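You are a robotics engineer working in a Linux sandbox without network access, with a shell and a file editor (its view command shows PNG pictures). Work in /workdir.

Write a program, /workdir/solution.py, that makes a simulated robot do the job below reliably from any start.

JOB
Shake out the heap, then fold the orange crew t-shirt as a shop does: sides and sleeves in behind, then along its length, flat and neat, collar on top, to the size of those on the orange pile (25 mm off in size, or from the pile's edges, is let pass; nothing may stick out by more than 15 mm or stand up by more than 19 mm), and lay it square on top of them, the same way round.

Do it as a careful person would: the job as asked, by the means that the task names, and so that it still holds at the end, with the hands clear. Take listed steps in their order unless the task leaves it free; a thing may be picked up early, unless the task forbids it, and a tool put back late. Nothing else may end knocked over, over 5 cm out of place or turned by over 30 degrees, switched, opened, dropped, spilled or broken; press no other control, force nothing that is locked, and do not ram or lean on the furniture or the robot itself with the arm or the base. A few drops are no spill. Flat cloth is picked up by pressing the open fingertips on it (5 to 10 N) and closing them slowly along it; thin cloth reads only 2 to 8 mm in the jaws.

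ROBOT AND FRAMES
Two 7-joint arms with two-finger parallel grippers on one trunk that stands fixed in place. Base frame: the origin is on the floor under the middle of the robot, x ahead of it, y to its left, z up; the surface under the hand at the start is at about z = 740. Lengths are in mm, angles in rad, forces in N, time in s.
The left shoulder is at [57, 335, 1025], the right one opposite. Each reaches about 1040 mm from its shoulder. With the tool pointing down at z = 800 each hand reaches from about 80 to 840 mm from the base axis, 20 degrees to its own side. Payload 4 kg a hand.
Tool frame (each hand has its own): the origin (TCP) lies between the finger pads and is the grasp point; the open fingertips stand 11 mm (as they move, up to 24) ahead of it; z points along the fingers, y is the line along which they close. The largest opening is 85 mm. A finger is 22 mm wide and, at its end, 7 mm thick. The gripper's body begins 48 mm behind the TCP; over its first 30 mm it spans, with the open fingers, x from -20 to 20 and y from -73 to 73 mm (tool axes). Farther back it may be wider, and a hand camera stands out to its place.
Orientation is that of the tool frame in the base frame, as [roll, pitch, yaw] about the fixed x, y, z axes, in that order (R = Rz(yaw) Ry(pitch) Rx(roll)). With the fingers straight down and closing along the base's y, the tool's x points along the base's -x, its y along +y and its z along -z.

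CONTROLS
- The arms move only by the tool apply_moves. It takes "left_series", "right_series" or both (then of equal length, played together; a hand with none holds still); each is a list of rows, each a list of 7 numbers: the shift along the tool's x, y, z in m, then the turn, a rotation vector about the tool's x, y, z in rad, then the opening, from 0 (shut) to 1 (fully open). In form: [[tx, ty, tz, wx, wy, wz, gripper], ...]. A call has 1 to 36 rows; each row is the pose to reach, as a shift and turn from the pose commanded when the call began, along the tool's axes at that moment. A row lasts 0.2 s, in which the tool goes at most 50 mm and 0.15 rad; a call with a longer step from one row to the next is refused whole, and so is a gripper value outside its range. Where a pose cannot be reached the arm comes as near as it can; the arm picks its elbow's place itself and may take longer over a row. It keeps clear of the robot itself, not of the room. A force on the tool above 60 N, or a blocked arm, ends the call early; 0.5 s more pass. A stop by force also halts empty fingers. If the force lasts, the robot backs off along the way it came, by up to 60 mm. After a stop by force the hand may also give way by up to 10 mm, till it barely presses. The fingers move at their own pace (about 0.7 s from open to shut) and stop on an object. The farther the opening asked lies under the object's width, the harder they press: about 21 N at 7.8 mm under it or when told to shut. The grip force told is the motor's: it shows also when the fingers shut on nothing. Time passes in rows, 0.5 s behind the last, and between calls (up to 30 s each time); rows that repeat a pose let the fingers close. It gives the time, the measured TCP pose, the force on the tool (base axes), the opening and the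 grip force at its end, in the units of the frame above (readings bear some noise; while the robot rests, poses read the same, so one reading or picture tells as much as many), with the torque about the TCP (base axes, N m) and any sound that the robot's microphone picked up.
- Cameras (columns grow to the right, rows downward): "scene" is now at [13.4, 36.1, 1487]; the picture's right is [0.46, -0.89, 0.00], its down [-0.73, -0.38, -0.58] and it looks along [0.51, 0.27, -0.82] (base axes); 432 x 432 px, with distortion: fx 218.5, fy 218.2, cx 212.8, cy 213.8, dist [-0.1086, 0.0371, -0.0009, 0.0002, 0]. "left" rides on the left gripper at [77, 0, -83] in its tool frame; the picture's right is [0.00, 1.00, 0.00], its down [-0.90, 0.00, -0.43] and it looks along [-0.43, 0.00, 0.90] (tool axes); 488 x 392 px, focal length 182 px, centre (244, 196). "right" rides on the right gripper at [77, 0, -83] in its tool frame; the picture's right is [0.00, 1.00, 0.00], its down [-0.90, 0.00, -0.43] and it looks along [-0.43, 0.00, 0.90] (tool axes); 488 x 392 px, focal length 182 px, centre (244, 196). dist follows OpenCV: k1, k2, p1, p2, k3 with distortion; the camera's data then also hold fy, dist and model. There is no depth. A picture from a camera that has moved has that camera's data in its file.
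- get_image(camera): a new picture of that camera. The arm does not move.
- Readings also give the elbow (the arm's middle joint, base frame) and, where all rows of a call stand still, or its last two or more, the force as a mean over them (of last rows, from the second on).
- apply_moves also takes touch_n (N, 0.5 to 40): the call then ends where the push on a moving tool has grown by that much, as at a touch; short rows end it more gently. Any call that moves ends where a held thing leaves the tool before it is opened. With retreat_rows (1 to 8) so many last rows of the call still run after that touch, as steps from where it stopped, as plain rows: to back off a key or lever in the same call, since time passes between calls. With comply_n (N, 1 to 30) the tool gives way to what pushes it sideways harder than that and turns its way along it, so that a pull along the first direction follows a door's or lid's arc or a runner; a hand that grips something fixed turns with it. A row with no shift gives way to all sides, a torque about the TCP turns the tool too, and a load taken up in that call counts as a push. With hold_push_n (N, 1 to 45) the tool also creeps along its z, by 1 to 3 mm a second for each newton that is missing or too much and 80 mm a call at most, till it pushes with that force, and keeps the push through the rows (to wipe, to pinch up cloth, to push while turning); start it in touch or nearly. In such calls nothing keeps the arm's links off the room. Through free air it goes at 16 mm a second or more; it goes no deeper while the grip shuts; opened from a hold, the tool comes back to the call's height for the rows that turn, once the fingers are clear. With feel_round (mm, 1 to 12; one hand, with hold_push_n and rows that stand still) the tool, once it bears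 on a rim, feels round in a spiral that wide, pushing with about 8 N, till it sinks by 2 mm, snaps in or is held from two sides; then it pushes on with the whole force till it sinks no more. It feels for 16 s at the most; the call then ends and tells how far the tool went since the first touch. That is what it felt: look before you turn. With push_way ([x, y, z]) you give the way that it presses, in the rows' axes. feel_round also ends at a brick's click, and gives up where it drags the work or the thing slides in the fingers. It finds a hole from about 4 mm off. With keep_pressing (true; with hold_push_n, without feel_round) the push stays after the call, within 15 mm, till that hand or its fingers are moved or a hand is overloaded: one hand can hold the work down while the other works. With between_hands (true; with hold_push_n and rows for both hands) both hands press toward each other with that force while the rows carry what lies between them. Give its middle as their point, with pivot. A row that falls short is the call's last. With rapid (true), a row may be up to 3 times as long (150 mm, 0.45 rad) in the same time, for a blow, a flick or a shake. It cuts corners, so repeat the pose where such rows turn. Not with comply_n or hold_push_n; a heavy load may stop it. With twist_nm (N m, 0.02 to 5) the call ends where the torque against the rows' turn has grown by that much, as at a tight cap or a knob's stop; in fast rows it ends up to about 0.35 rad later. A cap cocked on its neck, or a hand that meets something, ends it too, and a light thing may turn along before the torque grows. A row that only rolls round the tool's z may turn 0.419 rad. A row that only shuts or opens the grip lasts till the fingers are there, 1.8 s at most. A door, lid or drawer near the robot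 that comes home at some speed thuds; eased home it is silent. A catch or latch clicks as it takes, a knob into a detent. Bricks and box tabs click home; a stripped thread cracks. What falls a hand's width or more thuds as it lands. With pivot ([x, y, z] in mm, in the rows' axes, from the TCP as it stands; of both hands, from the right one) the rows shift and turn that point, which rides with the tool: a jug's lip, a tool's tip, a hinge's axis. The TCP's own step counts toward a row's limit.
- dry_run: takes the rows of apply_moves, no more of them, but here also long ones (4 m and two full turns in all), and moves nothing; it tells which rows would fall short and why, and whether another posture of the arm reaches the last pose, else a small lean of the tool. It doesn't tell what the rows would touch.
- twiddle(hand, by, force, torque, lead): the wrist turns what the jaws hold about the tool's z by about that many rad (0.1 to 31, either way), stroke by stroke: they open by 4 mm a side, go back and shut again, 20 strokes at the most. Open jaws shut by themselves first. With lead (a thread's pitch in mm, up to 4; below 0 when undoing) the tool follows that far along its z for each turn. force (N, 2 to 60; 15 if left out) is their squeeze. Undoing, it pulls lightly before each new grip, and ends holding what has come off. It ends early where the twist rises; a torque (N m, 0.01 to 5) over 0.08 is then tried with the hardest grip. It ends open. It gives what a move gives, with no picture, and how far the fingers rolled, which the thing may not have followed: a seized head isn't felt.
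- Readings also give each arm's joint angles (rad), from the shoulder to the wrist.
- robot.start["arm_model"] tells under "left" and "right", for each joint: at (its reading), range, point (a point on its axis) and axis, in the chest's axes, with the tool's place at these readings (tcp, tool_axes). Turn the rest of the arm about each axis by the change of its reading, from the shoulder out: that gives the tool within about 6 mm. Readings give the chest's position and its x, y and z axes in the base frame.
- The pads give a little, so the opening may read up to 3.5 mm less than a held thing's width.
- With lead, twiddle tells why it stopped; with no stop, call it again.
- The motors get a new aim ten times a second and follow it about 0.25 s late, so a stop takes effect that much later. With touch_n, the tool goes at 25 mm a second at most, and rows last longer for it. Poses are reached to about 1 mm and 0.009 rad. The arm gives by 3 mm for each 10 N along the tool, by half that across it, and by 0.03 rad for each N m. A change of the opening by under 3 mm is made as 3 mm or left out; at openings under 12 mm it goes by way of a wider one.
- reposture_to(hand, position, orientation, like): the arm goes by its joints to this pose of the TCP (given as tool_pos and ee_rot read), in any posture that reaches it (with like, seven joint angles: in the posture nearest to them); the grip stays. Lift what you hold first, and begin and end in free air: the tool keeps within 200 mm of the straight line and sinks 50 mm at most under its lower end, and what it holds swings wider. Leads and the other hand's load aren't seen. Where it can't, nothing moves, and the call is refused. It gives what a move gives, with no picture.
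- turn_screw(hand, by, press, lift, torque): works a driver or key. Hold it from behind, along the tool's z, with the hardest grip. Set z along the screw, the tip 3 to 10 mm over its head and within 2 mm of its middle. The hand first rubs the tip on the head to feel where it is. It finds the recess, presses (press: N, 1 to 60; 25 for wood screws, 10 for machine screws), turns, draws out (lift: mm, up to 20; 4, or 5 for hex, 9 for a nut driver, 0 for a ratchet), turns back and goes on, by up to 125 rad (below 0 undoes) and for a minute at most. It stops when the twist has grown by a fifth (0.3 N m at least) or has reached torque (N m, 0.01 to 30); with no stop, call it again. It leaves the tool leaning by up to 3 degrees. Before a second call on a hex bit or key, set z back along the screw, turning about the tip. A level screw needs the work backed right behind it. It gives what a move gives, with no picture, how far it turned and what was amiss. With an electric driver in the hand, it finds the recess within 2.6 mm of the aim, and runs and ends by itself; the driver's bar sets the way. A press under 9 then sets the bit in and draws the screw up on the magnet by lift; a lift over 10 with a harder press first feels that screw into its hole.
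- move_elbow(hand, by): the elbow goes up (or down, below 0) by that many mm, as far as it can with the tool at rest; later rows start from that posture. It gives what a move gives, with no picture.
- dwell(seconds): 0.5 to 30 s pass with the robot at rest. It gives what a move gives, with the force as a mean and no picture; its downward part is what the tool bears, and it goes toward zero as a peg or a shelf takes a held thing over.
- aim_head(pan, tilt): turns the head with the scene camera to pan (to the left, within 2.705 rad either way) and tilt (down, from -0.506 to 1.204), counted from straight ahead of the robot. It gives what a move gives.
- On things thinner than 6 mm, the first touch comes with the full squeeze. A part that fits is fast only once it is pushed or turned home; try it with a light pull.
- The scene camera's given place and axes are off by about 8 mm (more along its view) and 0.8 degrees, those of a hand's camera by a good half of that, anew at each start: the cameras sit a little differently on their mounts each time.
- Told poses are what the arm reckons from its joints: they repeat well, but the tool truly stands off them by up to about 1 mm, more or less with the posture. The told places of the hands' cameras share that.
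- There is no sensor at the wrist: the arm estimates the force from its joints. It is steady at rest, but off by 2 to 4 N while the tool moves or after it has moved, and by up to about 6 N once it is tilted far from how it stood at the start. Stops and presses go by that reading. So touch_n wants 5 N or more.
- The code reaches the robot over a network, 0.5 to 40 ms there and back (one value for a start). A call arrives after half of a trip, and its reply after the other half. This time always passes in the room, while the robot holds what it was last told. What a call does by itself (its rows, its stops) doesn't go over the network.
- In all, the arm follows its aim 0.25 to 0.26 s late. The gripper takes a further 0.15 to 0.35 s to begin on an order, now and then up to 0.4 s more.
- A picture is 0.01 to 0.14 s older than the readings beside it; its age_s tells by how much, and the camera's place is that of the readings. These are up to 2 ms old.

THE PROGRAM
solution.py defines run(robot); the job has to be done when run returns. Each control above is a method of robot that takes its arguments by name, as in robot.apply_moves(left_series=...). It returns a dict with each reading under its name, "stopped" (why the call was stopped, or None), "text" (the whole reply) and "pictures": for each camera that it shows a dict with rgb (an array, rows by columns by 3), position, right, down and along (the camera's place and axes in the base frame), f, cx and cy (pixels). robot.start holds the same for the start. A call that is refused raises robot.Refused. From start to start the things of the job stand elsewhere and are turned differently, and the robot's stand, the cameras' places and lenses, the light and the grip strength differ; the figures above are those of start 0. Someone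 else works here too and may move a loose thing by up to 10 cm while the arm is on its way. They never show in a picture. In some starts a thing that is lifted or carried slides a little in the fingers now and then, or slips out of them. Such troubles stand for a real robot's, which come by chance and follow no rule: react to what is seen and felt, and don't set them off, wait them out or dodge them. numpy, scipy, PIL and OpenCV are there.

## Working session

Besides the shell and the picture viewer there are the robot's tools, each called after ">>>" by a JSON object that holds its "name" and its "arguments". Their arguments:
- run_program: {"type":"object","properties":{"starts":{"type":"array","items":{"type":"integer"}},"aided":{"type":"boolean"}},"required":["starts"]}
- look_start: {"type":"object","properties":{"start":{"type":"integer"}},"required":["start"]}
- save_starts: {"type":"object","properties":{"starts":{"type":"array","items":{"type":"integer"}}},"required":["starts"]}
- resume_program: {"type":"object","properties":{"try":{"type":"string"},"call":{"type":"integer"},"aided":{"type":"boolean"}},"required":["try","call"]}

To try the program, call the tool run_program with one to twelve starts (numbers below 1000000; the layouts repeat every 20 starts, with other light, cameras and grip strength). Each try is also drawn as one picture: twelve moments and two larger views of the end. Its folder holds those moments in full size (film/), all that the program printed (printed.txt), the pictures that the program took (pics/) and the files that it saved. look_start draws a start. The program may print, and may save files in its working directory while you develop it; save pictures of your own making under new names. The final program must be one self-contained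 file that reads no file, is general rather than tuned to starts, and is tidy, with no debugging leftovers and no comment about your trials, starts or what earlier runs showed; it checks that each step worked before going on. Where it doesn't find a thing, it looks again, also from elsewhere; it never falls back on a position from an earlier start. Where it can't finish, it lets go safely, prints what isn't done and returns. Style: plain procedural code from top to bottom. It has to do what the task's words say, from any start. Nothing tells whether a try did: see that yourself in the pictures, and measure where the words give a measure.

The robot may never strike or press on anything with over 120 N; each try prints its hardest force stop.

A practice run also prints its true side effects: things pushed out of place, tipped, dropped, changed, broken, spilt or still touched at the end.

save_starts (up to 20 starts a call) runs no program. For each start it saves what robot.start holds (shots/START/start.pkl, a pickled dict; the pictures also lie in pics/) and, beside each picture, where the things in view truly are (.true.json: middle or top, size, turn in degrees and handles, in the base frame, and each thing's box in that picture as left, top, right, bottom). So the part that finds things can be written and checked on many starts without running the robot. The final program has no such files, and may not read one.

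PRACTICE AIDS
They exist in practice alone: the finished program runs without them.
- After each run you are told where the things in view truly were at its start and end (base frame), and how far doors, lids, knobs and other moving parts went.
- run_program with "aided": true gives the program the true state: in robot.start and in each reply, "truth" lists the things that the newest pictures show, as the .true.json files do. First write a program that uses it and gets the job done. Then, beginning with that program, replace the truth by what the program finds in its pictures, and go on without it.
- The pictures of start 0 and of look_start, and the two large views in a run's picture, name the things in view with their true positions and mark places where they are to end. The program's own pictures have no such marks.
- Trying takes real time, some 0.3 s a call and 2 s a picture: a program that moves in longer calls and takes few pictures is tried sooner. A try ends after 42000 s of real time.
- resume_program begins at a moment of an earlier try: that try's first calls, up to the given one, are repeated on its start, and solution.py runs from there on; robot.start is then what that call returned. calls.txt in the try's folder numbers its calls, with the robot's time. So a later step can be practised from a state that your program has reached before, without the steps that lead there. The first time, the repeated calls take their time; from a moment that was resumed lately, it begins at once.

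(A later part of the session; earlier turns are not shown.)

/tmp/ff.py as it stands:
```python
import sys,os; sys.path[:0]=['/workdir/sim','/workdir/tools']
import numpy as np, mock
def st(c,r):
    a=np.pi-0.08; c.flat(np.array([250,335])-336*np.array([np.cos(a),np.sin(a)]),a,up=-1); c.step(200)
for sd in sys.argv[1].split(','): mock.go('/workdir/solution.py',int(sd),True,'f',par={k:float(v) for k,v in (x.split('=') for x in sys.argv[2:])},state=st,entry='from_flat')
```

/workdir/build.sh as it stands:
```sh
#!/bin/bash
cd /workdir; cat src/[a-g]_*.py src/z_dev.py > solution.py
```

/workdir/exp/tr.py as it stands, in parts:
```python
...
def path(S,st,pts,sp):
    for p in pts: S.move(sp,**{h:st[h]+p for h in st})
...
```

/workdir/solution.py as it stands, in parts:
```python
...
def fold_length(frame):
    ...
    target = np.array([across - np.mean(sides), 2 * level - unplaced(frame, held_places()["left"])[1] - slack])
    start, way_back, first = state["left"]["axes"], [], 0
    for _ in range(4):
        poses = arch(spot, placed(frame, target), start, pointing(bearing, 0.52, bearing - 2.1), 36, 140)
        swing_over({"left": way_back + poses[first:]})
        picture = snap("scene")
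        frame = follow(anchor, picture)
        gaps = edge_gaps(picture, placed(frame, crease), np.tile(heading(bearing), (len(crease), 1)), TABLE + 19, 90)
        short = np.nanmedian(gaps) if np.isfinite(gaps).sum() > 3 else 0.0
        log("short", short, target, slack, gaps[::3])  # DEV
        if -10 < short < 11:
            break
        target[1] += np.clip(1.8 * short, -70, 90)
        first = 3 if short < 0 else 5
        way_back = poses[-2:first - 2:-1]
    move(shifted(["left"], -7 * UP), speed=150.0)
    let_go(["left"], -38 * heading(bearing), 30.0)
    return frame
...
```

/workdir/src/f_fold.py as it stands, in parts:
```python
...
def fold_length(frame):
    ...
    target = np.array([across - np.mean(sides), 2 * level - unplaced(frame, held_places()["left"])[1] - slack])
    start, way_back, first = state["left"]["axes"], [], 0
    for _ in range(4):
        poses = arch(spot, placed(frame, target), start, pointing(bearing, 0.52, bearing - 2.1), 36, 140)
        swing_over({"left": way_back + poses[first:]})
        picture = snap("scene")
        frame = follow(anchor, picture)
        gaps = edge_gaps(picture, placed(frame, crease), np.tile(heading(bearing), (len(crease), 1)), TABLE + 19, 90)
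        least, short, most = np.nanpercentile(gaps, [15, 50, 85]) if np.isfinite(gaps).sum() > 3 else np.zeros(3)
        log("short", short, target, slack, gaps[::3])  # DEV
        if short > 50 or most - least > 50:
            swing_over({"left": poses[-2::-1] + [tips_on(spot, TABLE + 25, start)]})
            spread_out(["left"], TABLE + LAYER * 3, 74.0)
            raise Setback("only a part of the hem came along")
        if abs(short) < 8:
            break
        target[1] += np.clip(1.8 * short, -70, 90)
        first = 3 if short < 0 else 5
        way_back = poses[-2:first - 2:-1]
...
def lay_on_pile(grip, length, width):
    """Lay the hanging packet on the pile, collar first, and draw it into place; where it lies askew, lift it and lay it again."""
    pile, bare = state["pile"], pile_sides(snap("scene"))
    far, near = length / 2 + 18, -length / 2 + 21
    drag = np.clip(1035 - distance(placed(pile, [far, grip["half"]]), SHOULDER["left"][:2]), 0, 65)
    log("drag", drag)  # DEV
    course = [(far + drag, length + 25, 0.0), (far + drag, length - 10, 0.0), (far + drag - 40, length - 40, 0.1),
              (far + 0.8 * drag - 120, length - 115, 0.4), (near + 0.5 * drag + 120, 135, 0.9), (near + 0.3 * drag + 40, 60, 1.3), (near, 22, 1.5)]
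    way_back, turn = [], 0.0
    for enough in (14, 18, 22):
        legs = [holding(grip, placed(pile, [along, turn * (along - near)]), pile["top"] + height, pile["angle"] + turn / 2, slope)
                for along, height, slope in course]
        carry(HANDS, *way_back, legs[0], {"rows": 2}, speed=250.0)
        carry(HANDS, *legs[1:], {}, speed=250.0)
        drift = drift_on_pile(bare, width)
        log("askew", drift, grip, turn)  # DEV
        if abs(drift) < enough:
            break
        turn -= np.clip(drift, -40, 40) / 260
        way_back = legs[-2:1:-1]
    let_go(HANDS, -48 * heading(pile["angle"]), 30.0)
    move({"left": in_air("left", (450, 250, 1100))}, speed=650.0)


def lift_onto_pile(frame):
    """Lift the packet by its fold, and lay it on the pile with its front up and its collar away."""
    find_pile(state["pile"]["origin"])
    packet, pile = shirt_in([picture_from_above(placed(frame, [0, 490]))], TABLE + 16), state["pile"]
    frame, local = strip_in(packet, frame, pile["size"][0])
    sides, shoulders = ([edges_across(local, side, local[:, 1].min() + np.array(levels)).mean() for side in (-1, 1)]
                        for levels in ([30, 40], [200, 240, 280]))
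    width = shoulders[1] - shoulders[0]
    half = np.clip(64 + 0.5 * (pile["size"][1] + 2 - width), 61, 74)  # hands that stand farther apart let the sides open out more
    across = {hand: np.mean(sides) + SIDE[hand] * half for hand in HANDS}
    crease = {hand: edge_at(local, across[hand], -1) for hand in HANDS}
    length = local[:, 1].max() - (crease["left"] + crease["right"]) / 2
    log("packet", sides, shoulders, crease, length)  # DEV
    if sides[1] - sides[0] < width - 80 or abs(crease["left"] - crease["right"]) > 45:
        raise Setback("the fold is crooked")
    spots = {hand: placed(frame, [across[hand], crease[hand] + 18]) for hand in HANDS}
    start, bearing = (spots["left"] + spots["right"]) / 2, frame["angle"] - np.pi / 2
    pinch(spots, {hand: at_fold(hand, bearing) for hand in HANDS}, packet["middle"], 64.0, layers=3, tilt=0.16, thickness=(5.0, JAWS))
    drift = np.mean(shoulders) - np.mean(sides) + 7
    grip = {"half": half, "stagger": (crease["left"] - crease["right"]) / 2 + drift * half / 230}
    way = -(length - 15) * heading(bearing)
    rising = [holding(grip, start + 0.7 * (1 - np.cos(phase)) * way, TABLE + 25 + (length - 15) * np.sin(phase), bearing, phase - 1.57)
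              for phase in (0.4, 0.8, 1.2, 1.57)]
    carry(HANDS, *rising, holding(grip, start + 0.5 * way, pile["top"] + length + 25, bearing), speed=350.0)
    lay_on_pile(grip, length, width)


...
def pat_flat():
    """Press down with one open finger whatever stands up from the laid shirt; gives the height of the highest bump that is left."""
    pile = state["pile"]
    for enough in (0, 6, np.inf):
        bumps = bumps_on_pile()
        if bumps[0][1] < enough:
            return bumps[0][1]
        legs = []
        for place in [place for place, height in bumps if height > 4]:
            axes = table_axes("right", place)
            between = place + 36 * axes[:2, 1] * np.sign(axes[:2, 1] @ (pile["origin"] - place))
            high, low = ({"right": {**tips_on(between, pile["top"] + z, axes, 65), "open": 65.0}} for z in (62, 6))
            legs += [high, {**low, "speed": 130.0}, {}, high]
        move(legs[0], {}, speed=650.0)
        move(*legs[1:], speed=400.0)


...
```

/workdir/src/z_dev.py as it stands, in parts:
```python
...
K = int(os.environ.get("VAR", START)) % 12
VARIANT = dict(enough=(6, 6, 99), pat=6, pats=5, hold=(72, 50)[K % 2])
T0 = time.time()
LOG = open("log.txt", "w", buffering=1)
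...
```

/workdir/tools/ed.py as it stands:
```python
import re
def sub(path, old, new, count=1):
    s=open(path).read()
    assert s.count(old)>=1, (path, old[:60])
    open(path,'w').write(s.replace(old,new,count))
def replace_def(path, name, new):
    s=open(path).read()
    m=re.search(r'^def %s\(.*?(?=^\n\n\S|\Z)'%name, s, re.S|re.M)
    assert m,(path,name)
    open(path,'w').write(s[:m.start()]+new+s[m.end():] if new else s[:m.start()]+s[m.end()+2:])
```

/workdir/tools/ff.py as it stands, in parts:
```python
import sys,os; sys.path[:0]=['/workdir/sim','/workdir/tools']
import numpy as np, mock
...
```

```bash
cd /workdir && python3 - <<'EOF'
import sys; sys.path[:0]=['/workdir/tools']
from ed import *
F='/workdir/src/f_fold.py'
sub(F,'''(0, 6, np.inf)''','''(3, 3, 9, np.inf)''')
sub(F,'''if height > 4]''','''if height >= 3]''')
sub('/workdir/src/z_dev.py','''VARIANT = dict(enough=(6, 6, 99), pat=6, pats=5, hold=(72, 50)[K % 2])
''','')
EOF
./build.sh; cat tools/ff.py; (timeout 560 python3 tools/ff.py 2 > /tmp/ff2.txt 2>&1 &  timeout 560 python3 tools/ff.py 3 > /tmp/ff3.txt 2>&1; wait); tail -n 5 /tmp/ff2.txt /tmp/ff3.txt; for k in 2 3; do grep -E " (drawn|hem|short|packet|drift|askew|SETBACK|END|REFUSED) " local/f_$k/log.txt | cut -c1-160; done
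```

```text
import sys,os; sys.path[:0]=['/workdir/sim','/workdir/tools']
import numpy as np, mock
def st(c,r):
    a=np.pi+0.07; c.flat(np.array([930,250])+336*np.array([np.cos(a),np.sin(a)]),a,up=-1); c.step(200)
for sd in sys.argv[1].split(','): mock.go('/workdir/solution.py',int(sd),True,'f',par={k:float(v) for k,v in (x.split('=') for x in sys.argv[2:])},state=st,entry='from_flat')
==> /tmp/ff2.txt <==

==> /tmp/ff3.txt <==
14.7 short {left=5.47 right=-5.00} -1.26 [2.74,3.89,4.65,5.61,nan,nan,nan,nan,nan,nan,nan,-5.24,-5.83,-6.73,-8]
25.7 short {left=9 right=11} 9 [11,10,7.29,8,9,7.18,4.03,1.94,4.56,8,12,15,17,17,17]
27.4 short {left=2.31 right=2.20} 3.06 [3.53,4.85,2.44,0.78,-0.90,-0.36,0.32,-1.08,-0.38,2.23,4.52,5.98,4.19,2.83,-0.39]
31.5 hem 7.26 [-143,90] 312 137 -46
50.3 short -15 [-20,520] 60 [nan,nan,nan,nan,nan,2.62,-2.63,-14,-19,-25]
53.6 short -0.06 [-20,494] 60 [nan,nan,nan,nan,nan,nan,9,6.25,-4.45,-13]
58.9 packet [-72,118] [-143,151] {left=279 right=307} 372
14.5 short {left=15 right=-0.30} -2.84 [16,17,16,14,nan,nan,nan,nan,nan,nan,nan,nan,-2.22,-5.03,-6.60]
16.2 short {left=-1.14 right=-2.62} -3.70 [-1.03,-1.22,0.34,-3.11,nan,nan,nan,nan,nan,nan,nan,nan,-2.94,-5.04,-6.65]
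27.2 short {left=-8 right=3.82} 7.00 [-9,-9,-6.89,-8,-7.46,-6.71,-6.05,-5.45,-3.58,0.93,1.62,3.47,5.85,9,13]
31.2 hem 14 [-120,99] 313 123 -24
44.3 short -35 [-14,525] 64 [nan,nan,nan,nan,nan,-29,-31,-33,-37,-41]
47.6 short -12 [-14,462] 64 [nan,nan,nan,nan,nan,nan,-10,-12,-11,-13]
50.7 short 2.91 [-14,440] 64 [-68,nan,nan,nan,nan,nan,9,7.88,4.42,-2.61]
```

```bash
cd /workdir; for k in 2 3; do tail -n 4 local/f_$k/log.txt | cut -c1-220; done; uptime; ps aux --sort=-%cpu | head -5 | cut -c1-200
```

```text
58.9   . picture_from_above<lift_onto_pile 5 | l [480,660,1150] F[0, 0, 0] w85.0 lag0 q[-0.9, 0.4, -0.4, 1.1, 0.2, 1.4, -0.1] | r [352,149,1136] F[0, 0, 0] w85.0 lag1 q[1.3, 0.6, 0.5, 0.8, -0.1, 1.7, -0.9]  t101
58.9   pic right {centre=[480,225,756] top_z=813 own_corners=[[441,223,786],[359,190,754],[381,195,751],[413,294,746]] neck=[281,201,741]}
58.9 strip [[-81,-140,-144,-143,-142,-142,-144],[118,126,133,141,149,153,161]] 278 665
58.9 packet [-72,118] [-143,151] {left=279 right=307} 372
54.1   . spread_out<fold_length 1 | l [879,226,783] F[0, 0, 33] w3.5 lag10 q[0.1, 1.3, -0.2, 0.6, 0.4, 0.9, -0.4]  t99
55.0   . spread_out<fold_length 2 | l [879,226,770] F[0, 0, 25] w3.5 lag3 q[0.1, 1.3, -0.2, 0.6, 0.4, 0.9, -0.4]  t102
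56.7   . spread_out<fold_length 4 | l [880,226,863] F[0, 0, 0] w74.0 lag13 q[0.1, 1.2, -0.3, 0.5, 0.4, 1.1, -0.4]  t106
57.6   . spread_out<fold_length 2 | l [880,226,878] F[0, 0, 0] w74.0 lag2 q[0.1, 1.2, -0.3, 0.4, 0.4, 1.1, -0.4]  t108
 07:16:12 up 1 day,  9:25,  0 users,  load average: 1.55, 0.75, 0.30
USER       PID %CPU %MEM    VSZ   RSS TTY      STAT START   TIME COMMAND
root     18905  0.7  0.0      0     0 ?        I    03:57   1:32 [kdamond.0]
root         1  0.3  0.3  69076 15668 ?        S<Ll Dec27   7:23 /process_api --firecracker-init --addr 0.0.0.0:2024 --max-ws-buffer-size 32768 --block-local-connections --log-vsock-port 5002 --contro
root     19961  0.0  0.0      0     0 ?        I    06:59   0:00 [kworker/0:2-virtio_vsock]
```

```bash
cd /workdir && python3 - <<'EOF'
import sys; sys.path[:0]=['/workdir/tools']
from ed import *
F='/workdir/src/f_fold.py'
sub(F,'''        least, short, most = np.nanpercentile(gaps, [15, 50, 85]) if np.isfinite(gaps).sum() > 3 else np.zeros(3)
''','''        short = np.nanmedian(gaps) if np.isfinite(gaps).sum() > 3 else 0.0
''')
sub(F,'''if short > 50 or most - least > 50:''','''if short > 50:''')
EOF
./build.sh; sed 's/width - 80/width - 180/; s/for enough in (14, 18, 22)/for enough in (0, 18, 22)/' solution.py > /tmp/sol_t.py; sed -i "s#'/workdir/solution.py'#os.environ.get('SOL','/workdir/solution.py')#" tools/ff.py
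(SOL=/tmp/sol_t.py timeout 560 python3 tools/ff.py 2 > /tmp/ff2.txt 2>&1 &  SOL=/tmp/sol_t.py timeout 560 python3 tools/ff.py 3 > /tmp/ff3.txt 2>&1; wait); tail -n 5 /tmp/ff2.txt /tmp/ff3.txt; for k in 2 3; do grep -E " (drawn|hem|packet|drift|askew|SETBACK|END|REFUSED|bumps) " local/f_$k/log.txt | cut -c1-160; tail -n 3 local/f_$k/printed.txt; done
```

```text
==> /tmp/ff2.txt <==

==> /tmp/ff3.txt <==
31.5 hem 7.26 [-143,90] 312 137 -46
58.9 packet [-72,118] [-143,151] {left=279 right=307} 372
85.8 drift [0.00,48] [23,34] 294 478
85.8 askew -22 {half=61 stagger=-17} 0.00
94.2 drift [30,32] [52,19] 294 478
94.2 askew 17 {half=61 stagger=-17} 0.08
100.5 bumps [[-106,-112,38],[-136,-82,33],[-165,-51,29],[92,-112,20],[3.00,111,20]]
112.3 bumps [[-88,-72,26],[-165,-67,18],[-54,-48,14],[-21,-76,14],[106,-112,12]]
123.5 bumps [[-165,-66,40],[-35,-112,30],[-46,-71,28],[20,112,28],[-165,14,26]]
135.1 bumps [[126,-68,12],[132,60,10],[92,-45,9],[149,-105,3.09],[149,99,3.08]]
136.0 END 12 [217,58,-6.57,165]
  [mock] pin right w 4.1 (26, array([  0., 187.,  -1.]), array([ 72., 333.,   1.]))
  [mock] pin right w 2.0 [[255, 293, 0], [255, 342, 0], [60, 208, 1], [72, 229, 1], [36, 333, 1], [60, 249, -1], [84, 249, -1], [72, 270, -1], [36, 333, -1], [24, 353, -1]]
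END t=137 active=116 real=296 maxF=42 {'arms': (36, 23.8), 'mast': (-106, 95.6), 'table': (44, 72.6), 'wall': (108, 10.2), 'self': (181, 98.0)}
31.2 hem 14 [-120,99] 313 123 -24
55.9 packet [-128,121] [-150,153] {left=286 right=291} 360
82.1 drift [10,25] [24,15] 304 336
82.1 askew 4.64 {half=61 stagger=0.92} 0.00
90.5 drift [29,26] [42,16] 304 336
90.5 askew 13 {half=61 stagger=0.92} -0.02
96.4 bumps [[-64,-61,44],[-63,-103,42],[-66,-19,40],[-51,112,40],[-9,111,36]]
106.9 bumps [[105,-54,8.00],[136,70,8.00],[135,-83,6.19],[99,50,6.09],[101,92,0.41]]
116.2 bumps [[135,-73,6.00],[138,78,6.00],[99,-46,6.00],[104,54,5.67],[94,-88,0.20]]
117.1 END 6.00 [168,-2.28,-6.02,109]
  [mock] pin left w 2.0 [[-96, 187, 1], [-108, 208, 1], [-192, 312, 1], [-60, 333, 1], [-96, 187, -1], [-60, 208, -1], [-84, 291, -1], [-60, 291, -1], [-168, 312, -1], [-72, 312, -1]]
  [mock] pin right w 2.0 (15, array([ 60., 208.,  -1.]), array([216., 333.,   1.]))
END t=118 active=105 real=264 maxF=27 {'arms': (46, 25.2), 'mast': (79, 55.8), 'table': (46, 69.6), 'wall': (121, 33.4), 'self': (138, 91.4)}
```

```bash
cd /workdir && ./build.sh && mkdir -p old/b020 && cp src/*.py solution.py old/b020/ && TL=30 timeout 500 python3 sim/mock.py solution.py 1 2>&1 | tail -n 3
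```

```text
(no output)
```

```bash
cd /workdir && tail -n 5 local/m_1/printed.txt | cut -c1-200; tail -n 3 local/m_1/log.txt | cut -c1-200; grep -c . local/m_1/log.txt
```

```text
  [mock] pin left w 1.5 [[-204, 457, 1], [-180, 457, 1], [-192, 436, -1]]
  [mock] pin left w 1.8 (16, array([-168.,    0.,   -1.]), array([158., 457.,   1.]))
Beginning anew, as the folded corner could not be pinched alone
Not done: the shirt is not folded and laid on the pile, as the shirt would not lie flat in the time.
END t=82 active=72 real=143 maxF=19 {'arms': (101, 21.6), 'mast': (49, 34.6), 'table': (64, 10.2), 'wall': (189, 25.0), 'self': (174, 58.2)}
78.4 SETBACK the folded corner could not be pinched alone
79.8   . let_go<free_hands 4 | l [423,414,910] F[0, 0, 0] w40.0 lag2 q[0.1, 0.3, 0.5, 2.0, -0.2, 0.9, -1.1] | r [391,13,924] F[0, 0, 0] w40.0 lag2 q[1.1, 0.5, 0.5, 1.6, -0.3, 1.1, -1.2]  t140
81.3   . clear_hands<run 5 | l [480,659,1149] F[0, 0, 0] w85.0 lag1 q[-0.4, 0.4, 0.4, 1.1, -0.2, 1.4, 0.1] | r [420,-339,1199] F[0, 0, 0] w85.0 lag1 q[0.6, 0.1, 0.7, 1.3, -0.1, 1.8, 0.1]  t143
104
```

>>> {"name": "run_program", "arguments": {"starts": [240,241,242,243,244,245,246,247,248,249,250,251], "aided": true}}

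```text
start 240: the program ran to its end; ended at 182 s after 110 calls; force stops 0; side effects: none; picture: runs/020_start240/film.png
truly, at the start (base frame, mm): orange crew t-shirt middle [447.0, 253.0, 784.0], its own corners (two of the hem, then the upper outer ends) [[353.0, 245.0, 743.0], [457.0, 271.0, 742.0], [366.0, 128.0, 752.0], [378.0, 312.0, 741.0]], the middle of its top edge [556.0, 221.0, 744.0], 12% lying open; folded crew t-shirt middle [588.0, -189.0, 769.0], turned -91.0 degrees; folded crew t-shirt middle [605.0, -187.0, 749.0], turned -94.0 degrees
truly, at the end (base frame, mm): orange crew t-shirt middle [563.0, -189.0, 791.0], its own corners (two of the hem, then the upper outer ends) [[746.0, -88.0, 784.0], [692.0, -291.0, 781.0], [648.0, -208.0, 796.0], [604.0, -225.0, 784.0]], the middle of its top edge [734.0, -204.0, 781.0], 28% lying open; downspout adapter middle [540.0, -535.0, 761.0], turned -90.0 degrees; fine screen middle [665.0, -558.0, 784.0], turned -90.0 degrees; leaf basket middle [535.0, -625.0, 776.0], turned 90.0 degrees; weir plate middle [665.0, -600.0, 784.0], turned -90.0 degrees; coarse screen middle [665.0, -642.0, 784.0], turned -90.0 degrees; folded crew t-shirt middle [588.0, -189.0, 769.0], turned -91.0 degrees; folded crew t-shirt middle [605.0, -187.0, 749.0], turned -94.0 degrees
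The shirt lies folded on the pile, at most 18 mm beyond its edges and 8 mm uneven.

start 241: the program ran to its end; ended at 176 s after 111 calls; force stops 0; side effects: none; picture: runs/020_start241/film.png
truly, at the start (base frame, mm): orange crew t-shirt middle [446.0, 253.0, 784.0], its own corners (two of the hem, then the upper outer ends) [[353.0, 245.0, 743.0], [457.0, 271.0, 742.0], [366.0, 128.0, 752.0], [378.0, 312.0, 741.0]], the middle of its top edge [556.0, 221.0, 744.0], 12% lying open
truly, at the end (base frame, mm): orange crew t-shirt middle [665.0, -246.0, 791.0], its own corners (two of the hem, then the upper outer ends) [[783.0, -137.0, 784.0], [784.0, -308.0, 781.0], [779.0, -266.0, 780.0], [762.0, -219.0, 785.0]], the middle of its top edge [849.0, -200.0, 780.0], 30% lying open; downspout adapter middle [540.0, -535.0, 761.0], turned -90.0 degrees; leaf basket middle [535.0, -625.0, 776.0], turned 90.0 degrees; fine screen middle [665.0, -558.0, 784.0], turned -90.0 degrees; weir plate middle [665.0, -600.0, 784.0], turned -90.0 degrees; coarse screen middle [665.0, -642.0, 784.0], turned -90.0 degrees; folded crew t-shirt middle [668.0, -250.0, 769.0], turned -77.0 degrees; filter lid middle [690.0, -860.0, 803.0], turned -90.0 degrees; folded crew t-shirt middle [681.0, -238.0, 749.0], turned -80.0 degrees
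The shirt lies folded on the pile, at most 22 mm beyond its edges and 8 mm uneven.

start 242: the program ran to its end; ended at 179 s after 108 calls; force stops 0; side effects: none; picture: runs/020_start242/film.png
truly, at the start (base frame, mm): orange crew t-shirt middle [447.0, 253.0, 784.0], its own corners (two of the hem, then the upper outer ends) [[353.0, 245.0, 743.0], [457.0, 271.0, 742.0], [366.0, 128.0, 752.0], [378.0, 312.0, 741.0]], the middle of its top edge [556.0, 221.0, 744.0], 12% lying open
truly, at the end (base frame, mm): orange crew t-shirt middle [642.0, -302.0, 792.0], its own corners (two of the hem, then the upper outer ends) [[780.0, -183.0, 781.0], [769.0, -359.0, 794.0], [735.0, -292.0, 794.0], [719.0, -258.0, 787.0]], the middle of its top edge [812.0, -236.0, 781.0], 28% lying open; leaf basket middle [535.0, -625.0, 776.0], turned 90.0 degrees; downspout adapter middle [540.0, -535.0, 761.0], turned -90.0 degrees; coarse screen middle [665.0, -642.0, 784.0], turned -90.0 degrees; weir plate middle [665.0, -600.0, 784.0], turned -90.0 degrees; fine screen middle [665.0, -558.0, 784.0], turned -90.0 degrees; filter lid middle [690.0, -860.0, 803.0], turned -90.0 degrees; folded crew t-shirt middle [656.0, -302.0, 769.0], turned -75.0 degrees; folded crew t-shirt middle [667.0, -292.0, 749.0], turned -77.0 degrees
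The shirt lies folded on the pile, at most 17 mm beyond its edges and 6 mm uneven.

start 243: the program ran to its end; ended at 195 s after 122 calls; force stops 0; side effects: none; picture: runs/020_start243/film.png
truly, at the start (base frame, mm): orange crew t-shirt middle [447.0, 253.0, 784.0], its own corners (two of the hem, then the upper outer ends) [[353.0, 245.0, 743.0], [457.0, 271.0, 742.0], [366.0, 128.0, 752.0], [378.0, 312.0, 741.0]], the middle of its top edge [556.0, 221.0, 744.0], 12% lying open
truly, at the end (base frame, mm): orange crew t-shirt middle [601.0, -311.0, 792.0], its own corners (two of the hem, then the upper outer ends) [[738.0, -203.0, 781.0], [716.0, -337.0, 787.0], [700.0, -334.0, 789.0], [662.0, -327.0, 790.0]], the middle of its top edge [783.0, -300.0, 781.0], 30% lying open; leaf basket middle [535.0, -625.0, 776.0], turned 90.0 degrees; coarse screen middle [665.0, -642.0, 784.0], turned -90.0 degrees; downspout adapter middle [540.0, -535.0, 761.0], turned -90.0 degrees; weir plate middle [665.0, -600.0, 784.0], turned -90.0 degrees; fine screen middle [665.0, -558.0, 784.0], turned -90.0 degrees; filter lid middle [690.0, -860.0, 803.0], turned -90.0 degrees; folded crew t-shirt middle [614.0, -313.0, 769.0], turned -90.0 degrees; folded crew t-shirt middle [631.0, -310.0, 749.0], turned -92.0 degrees
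The shirt lies folded on the pile, at most 18 mm beyond its edges and 10 mm uneven.

start 244: the program ran to its end; ended at 196 s after 115 calls; force stops 0; side effects: none; picture: runs/020_start244/film.png
truly, at the start (base frame, mm): orange crew t-shirt middle [447.0, 253.0, 784.0], its own corners (two of the hem, then the upper outer ends) [[353.0, 245.0, 743.0], [457.0, 271.0, 742.0], [366.0, 128.0, 752.0], [378.0, 312.0, 741.0]], the middle of its top edge [556.0, 221.0, 744.0], 12% lying open; folded crew t-shirt middle [578.0, -208.0, 769.0], turned -86.0 degrees; folded crew t-shirt middle [594.0, -199.0, 749.0], turned -89.0 degrees
truly, at the end (base frame, mm): orange crew t-shirt middle [565.0, -205.0, 792.0], its own corners (two of the hem, then the upper outer ends) [[726.0, -94.0, 783.0], [702.0, -242.0, 792.0], [661.0, -224.0, 798.0], [608.0, -226.0, 787.0]], the middle of its top edge [735.0, -191.0, 781.0], 28% lying open; downspout adapter middle [540.0, -535.0, 761.0], turned -90.0 degrees; leaf basket middle [535.0, -625.0, 776.0], turned 90.0 degrees; fine screen middle [665.0, -558.0, 784.0], turned -90.0 degrees; weir plate middle [665.0, -600.0, 784.0], turned -90.0 degrees; coarse screen middle [665.0, -642.0, 784.0], turned -90.0 degrees; folded crew t-shirt middle [578.0, -208.0, 769.0], turned -86.0 degrees; folded crew t-shirt middle [594.0, -199.0, 749.0], turned -89.0 degrees; filter lid middle [690.0, -860.0, 803.0], turned -90.0 degrees
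The shirt lies folded on the pile, at most 20 mm beyond its edges and 11 mm uneven.

start 245: the program ran to its end; ended at 175 s after 117 calls; force stops 0; side effects: none; picture: runs/020_start245/film.png
truly, at the start (base frame, mm): orange crew t-shirt middle [463.0, 207.0, 784.0], its own corners (two of the hem, then the upper outer ends) [[557.0, 215.0, 743.0], [453.0, 189.0, 742.0], [544.0, 333.0, 752.0], [532.0, 148.0, 741.0]], the middle of its top edge [354.0, 239.0, 744.0], 12% lying open; folded crew t-shirt middle [616.0, -204.0, 769.0], turned -94.0 degrees; folded crew t-shirt middle [633.0, -205.0, 749.0], turned -96.0 degrees
truly, at the end (base frame, mm): orange crew t-shirt middle [589.0, -197.0, 792.0], its own corners (two of the hem, then the upper outer ends) [[719.0, -143.0, 787.0], [696.0, -235.0, 794.0], [664.0, -247.0, 790.0], [676.0, -206.0, 793.0]], the middle of its top edge [784.0, -210.0, 781.0], 29% lying open; downspout adapter middle [540.0, -535.0, 761.0], turned -90.0 degrees; fine screen middle [665.0, -558.0, 784.0], turned -90.0 degrees; leaf basket middle [535.0, -625.0, 776.0], turned 90.0 degrees; weir plate middle [665.0, -600.0, 784.0], turned -90.0 degrees; coarse screen middle [665.0, -642.0, 784.0], turned -90.0 degrees; folded crew t-shirt middle [616.0, -204.0, 769.0], turned -93.0 degrees; folded crew t-shirt middle [633.0, -205.0, 749.0], turned -96.0 degrees; filter lid middle [690.0, -860.0, 803.0], turned -90.0 degrees
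The shirt lies folded on the pile, at most 17 mm beyond its edges and 13 mm uneven.

start 246: the program ran to its end; ended at 136 s after 87 calls; force stops 0; side effects: none; picture: runs/020_start246/film.png
truly, at the start (base frame, mm): orange crew t-shirt middle [463.0, 207.0, 784.0], its own corners (two of the hem, then the upper outer ends) [[557.0, 215.0, 743.0], [453.0, 189.0, 742.0], [544.0, 333.0, 752.0], [532.0, 148.0, 741.0]], the middle of its top edge [354.0, 239.0, 744.0], 12% lying open; folded crew t-shirt middle [514.0, -189.0, 769.0], turned -105.0 degrees; folded crew t-shirt middle [529.0, -183.0, 749.0], turned -107.0 degrees
truly, at the end (base frame, mm): orange crew t-shirt middle [445.0, 213.0, 756.0], its own corners (two of the hem, then the upper outer ends) [[228.0, 222.0, 736.0], [548.0, 101.0, 755.0], [408.0, 176.0, 769.0], [408.0, 213.0, 783.0]], the middle of its top edge [259.0, 192.0, 742.0], 27% lying open
Once more, as the fold is crooked
Beginning anew, as the fold is crooked
Not done: the shirt is not folded and laid on the pile, as the shirt would not lie flat in the time.

start 247: the program ran to its end; ended at 196 s after 125 calls; force stops 0; side effects: none; picture: runs/020_start247/film.png
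truly, at the start (base frame, mm): orange crew t-shirt middle [463.0, 208.0, 784.0], its own corners (two of the hem, then the upper outer ends) [[557.0, 215.0, 743.0], [453.0, 189.0, 742.0], [544.0, 333.0, 752.0], [532.0, 148.0, 741.0]], the middle of its top edge [354.0, 239.0, 744.0], 12% lying open
truly, at the end (base frame, mm): orange crew t-shirt middle [567.0, -303.0, 791.0], its own corners (two of the hem, then the upper outer ends) [[633.0, -147.0, 788.0], [652.0, -393.0, 785.0], [680.0, -273.0, 794.0], [665.0, -326.0, 780.0]], the middle of its top edge [772.0, -296.0, 761.0], 32% lying open; leaf basket middle [535.0, -625.0, 776.0], turned 90.0 degrees; downspout adapter middle [540.0, -535.0, 761.0], turned -90.0 degrees; coarse screen middle [665.0, -642.0, 784.0], turned -90.0 degrees; fine screen middle [665.0, -558.0, 784.0], turned -90.0 degrees; weir plate middle [665.0, -600.0, 784.0], turned -90.0 degrees; filter lid middle [690.0, -860.0, 803.0], turned -90.0 degrees; folded crew t-shirt middle [574.0, -299.0, 769.0], turned -86.0 degrees; folded crew t-shirt middle [589.0, -291.0, 749.0], turned -89.0 degrees
The shirt lies folded on the pile, at most 29 mm beyond its edges and 6 mm uneven.
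Not done: it does not lie as square and flat as asked.

start 248: the program ran to its end; ended at 111 s after 63 calls; force stops 0; side effects: none; picture: runs/020_start248/film.png
truly, at the start (base frame, mm): orange crew t-shirt middle [446.0, 253.0, 784.0], its own corners (two of the hem, then the upper outer ends) [[353.0, 245.0, 743.0], [457.0, 271.0, 742.0], [366.0, 128.0, 752.0], [378.0, 312.0, 741.0]], the middle of its top edge [556.0, 221.0, 744.0], 12% lying open
truly, at the end (base frame, mm): orange crew t-shirt middle [495.0, 269.0, 750.0], its own corners (two of the hem, then the upper outer ends) [[793.0, 524.0, 742.0], [427.0, 441.0, 757.0], [420.0, -100.0, 763.0], [391.0, 559.0, 753.0]], the middle of its top edge [281.0, 197.0, 745.0], 47% lying open
Beginning anew, as a move was stopped: stopped in row 9 (left hand): the held thing left the tool; the commanded pose is now the measured one
Not done: the shirt is not folded and laid on the pile, as the shirt would not lie flat in the time.

start 249: the program ran to its end; ended at 170 s after 106 calls; force stops 0; side effects: none; picture: runs/020_start249/film.png
truly, at the start (base frame, mm): orange crew t-shirt middle [463.0, 208.0, 784.0], its own corners (two of the hem, then the upper outer ends) [[557.0, 215.0, 743.0], [453.0, 189.0, 742.0], [544.0, 333.0, 752.0], [532.0, 148.0, 741.0]], the middle of its top edge [354.0, 239.0, 744.0], 12% lying open
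truly, at the end (base frame, mm): orange crew t-shirt middle [604.0, -319.0, 791.0], its own corners (two of the hem, then the upper outer ends) [[752.0, -242.0, 787.0], [709.0, -401.0, 781.0], [696.0, -351.0, 788.0], [694.0, -300.0, 784.0]], the middle of its top edge [792.0, -319.0, 781.0], 29% lying open; leaf basket middle [535.0, -625.0, 776.0], turned 90.0 degrees; downspout adapter middle [540.0, -535.0, 761.0], turned -90.0 degrees; coarse screen middle [665.0, -642.0, 784.0], turned -90.0 degrees; weir plate middle [665.0, -600.0, 784.0], turned -90.0 degrees; fine screen middle [665.0, -558.0, 784.0], turned -90.0 degrees; filter lid middle [690.0, -860.0, 803.0], turned -90.0 degrees; folded crew t-shirt middle [619.0, -314.0, 769.0], turned -87.0 degrees; folded crew t-shirt middle [635.0, -307.0, 749.0], turned -90.0 degrees
The shirt lies folded on the pile, at most 17 mm beyond its edges and 8 mm uneven.

start 250: the program ran to its end; ended at 184 s after 119 calls; force stops 0; side effects: none; picture: runs/020_start250/film.png
truly, at the start (base frame, mm): orange crew t-shirt middle [463.0, 207.0, 784.0], its own corners (two of the hem, then the upper outer ends) [[557.0, 215.0, 743.0], [453.0, 189.0, 742.0], [544.0, 333.0, 752.0], [532.0, 148.0, 741.0]], the middle of its top edge [354.0, 239.0, 744.0], 12% lying open; folded crew t-shirt middle [545.0, -185.0, 769.0], turned -103.0 degrees
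truly, at the end (base frame, mm): orange crew t-shirt middle [524.0, -169.0, 791.0], its own corners (two of the hem, then the upper outer ends) [[689.0, -99.0, 785.0], [657.0, -240.0, 784.0], [616.0, -150.0, 794.0], [548.0, -212.0, 795.0]], the middle of its top edge [696.0, -202.0, 781.0], 28% lying open; downspout adapter middle [540.0, -535.0, 761.0], turned -90.0 degrees; leaf basket middle [535.0, -625.0, 776.0], turned 90.0 degrees; fine screen middle [665.0, -558.0, 784.0], turned -90.0 degrees; weir plate middle [665.0, -600.0, 784.0], turned -90.0 degrees; coarse screen middle [665.0, -642.0, 784.0], turned -90.0 degrees; folded crew t-shirt middle [545.0, -185.0, 769.0], turned -103.0 degrees; folded crew t-shirt middle [560.0, -180.0, 749.0], turned -106.0 degrees
The shirt lies folded on the pile, at most 19 mm beyond its edges and 9 mm uneven.

start 251: the program ran to its end; ended at 173 s after 109 calls; force stops 0; side effects: none; picture: runs/020_start251/film.png
truly, at the start (base frame, mm): orange crew t-shirt middle [463.0, 207.0, 784.0], its own corners (two of the hem, then the upper outer ends) [[557.0, 215.0, 743.0], [453.0, 189.0, 742.0], [544.0, 333.0, 752.0], [532.0, 148.0, 741.0]], the middle of its top edge [354.0, 239.0, 744.0], 12% lying open
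truly, at the end (base frame, mm): orange crew t-shirt middle [609.0, -310.0, 791.0], its own corners (two of the hem, then the upper outer ends) [[722.0, -235.0, 781.0], [729.0, -394.0, 784.0], [693.0, -301.0, 793.0], [726.0, -293.0, 783.0]], the middle of its top edge [810.0, -320.0, 781.0], 31% lying open; leaf basket middle [535.0, -625.0, 776.0], turned 90.0 degrees; downspout adapter middle [540.0, -535.0, 761.0], turned -90.0 degrees; coarse screen middle [665.0, -642.0, 784.0], turned -90.0 degrees; weir plate middle [665.0, -600.0, 784.0], turned -90.0 degrees; fine screen middle [665.0, -558.0, 784.0], turned -90.0 degrees; filter lid middle [690.0, -860.0, 803.0], turned -90.0 degrees; folded crew t-shirt middle [624.0, -319.0, 769.0], turned -92.0 degrees; folded crew t-shirt middle [641.0, -317.0, 749.0], turned -94.0 degrees
The shirt lies folded on the pile, at most 30 mm beyond its edges and 7 mm uneven.
Not done: it does not lie as square and flat as asked.
```

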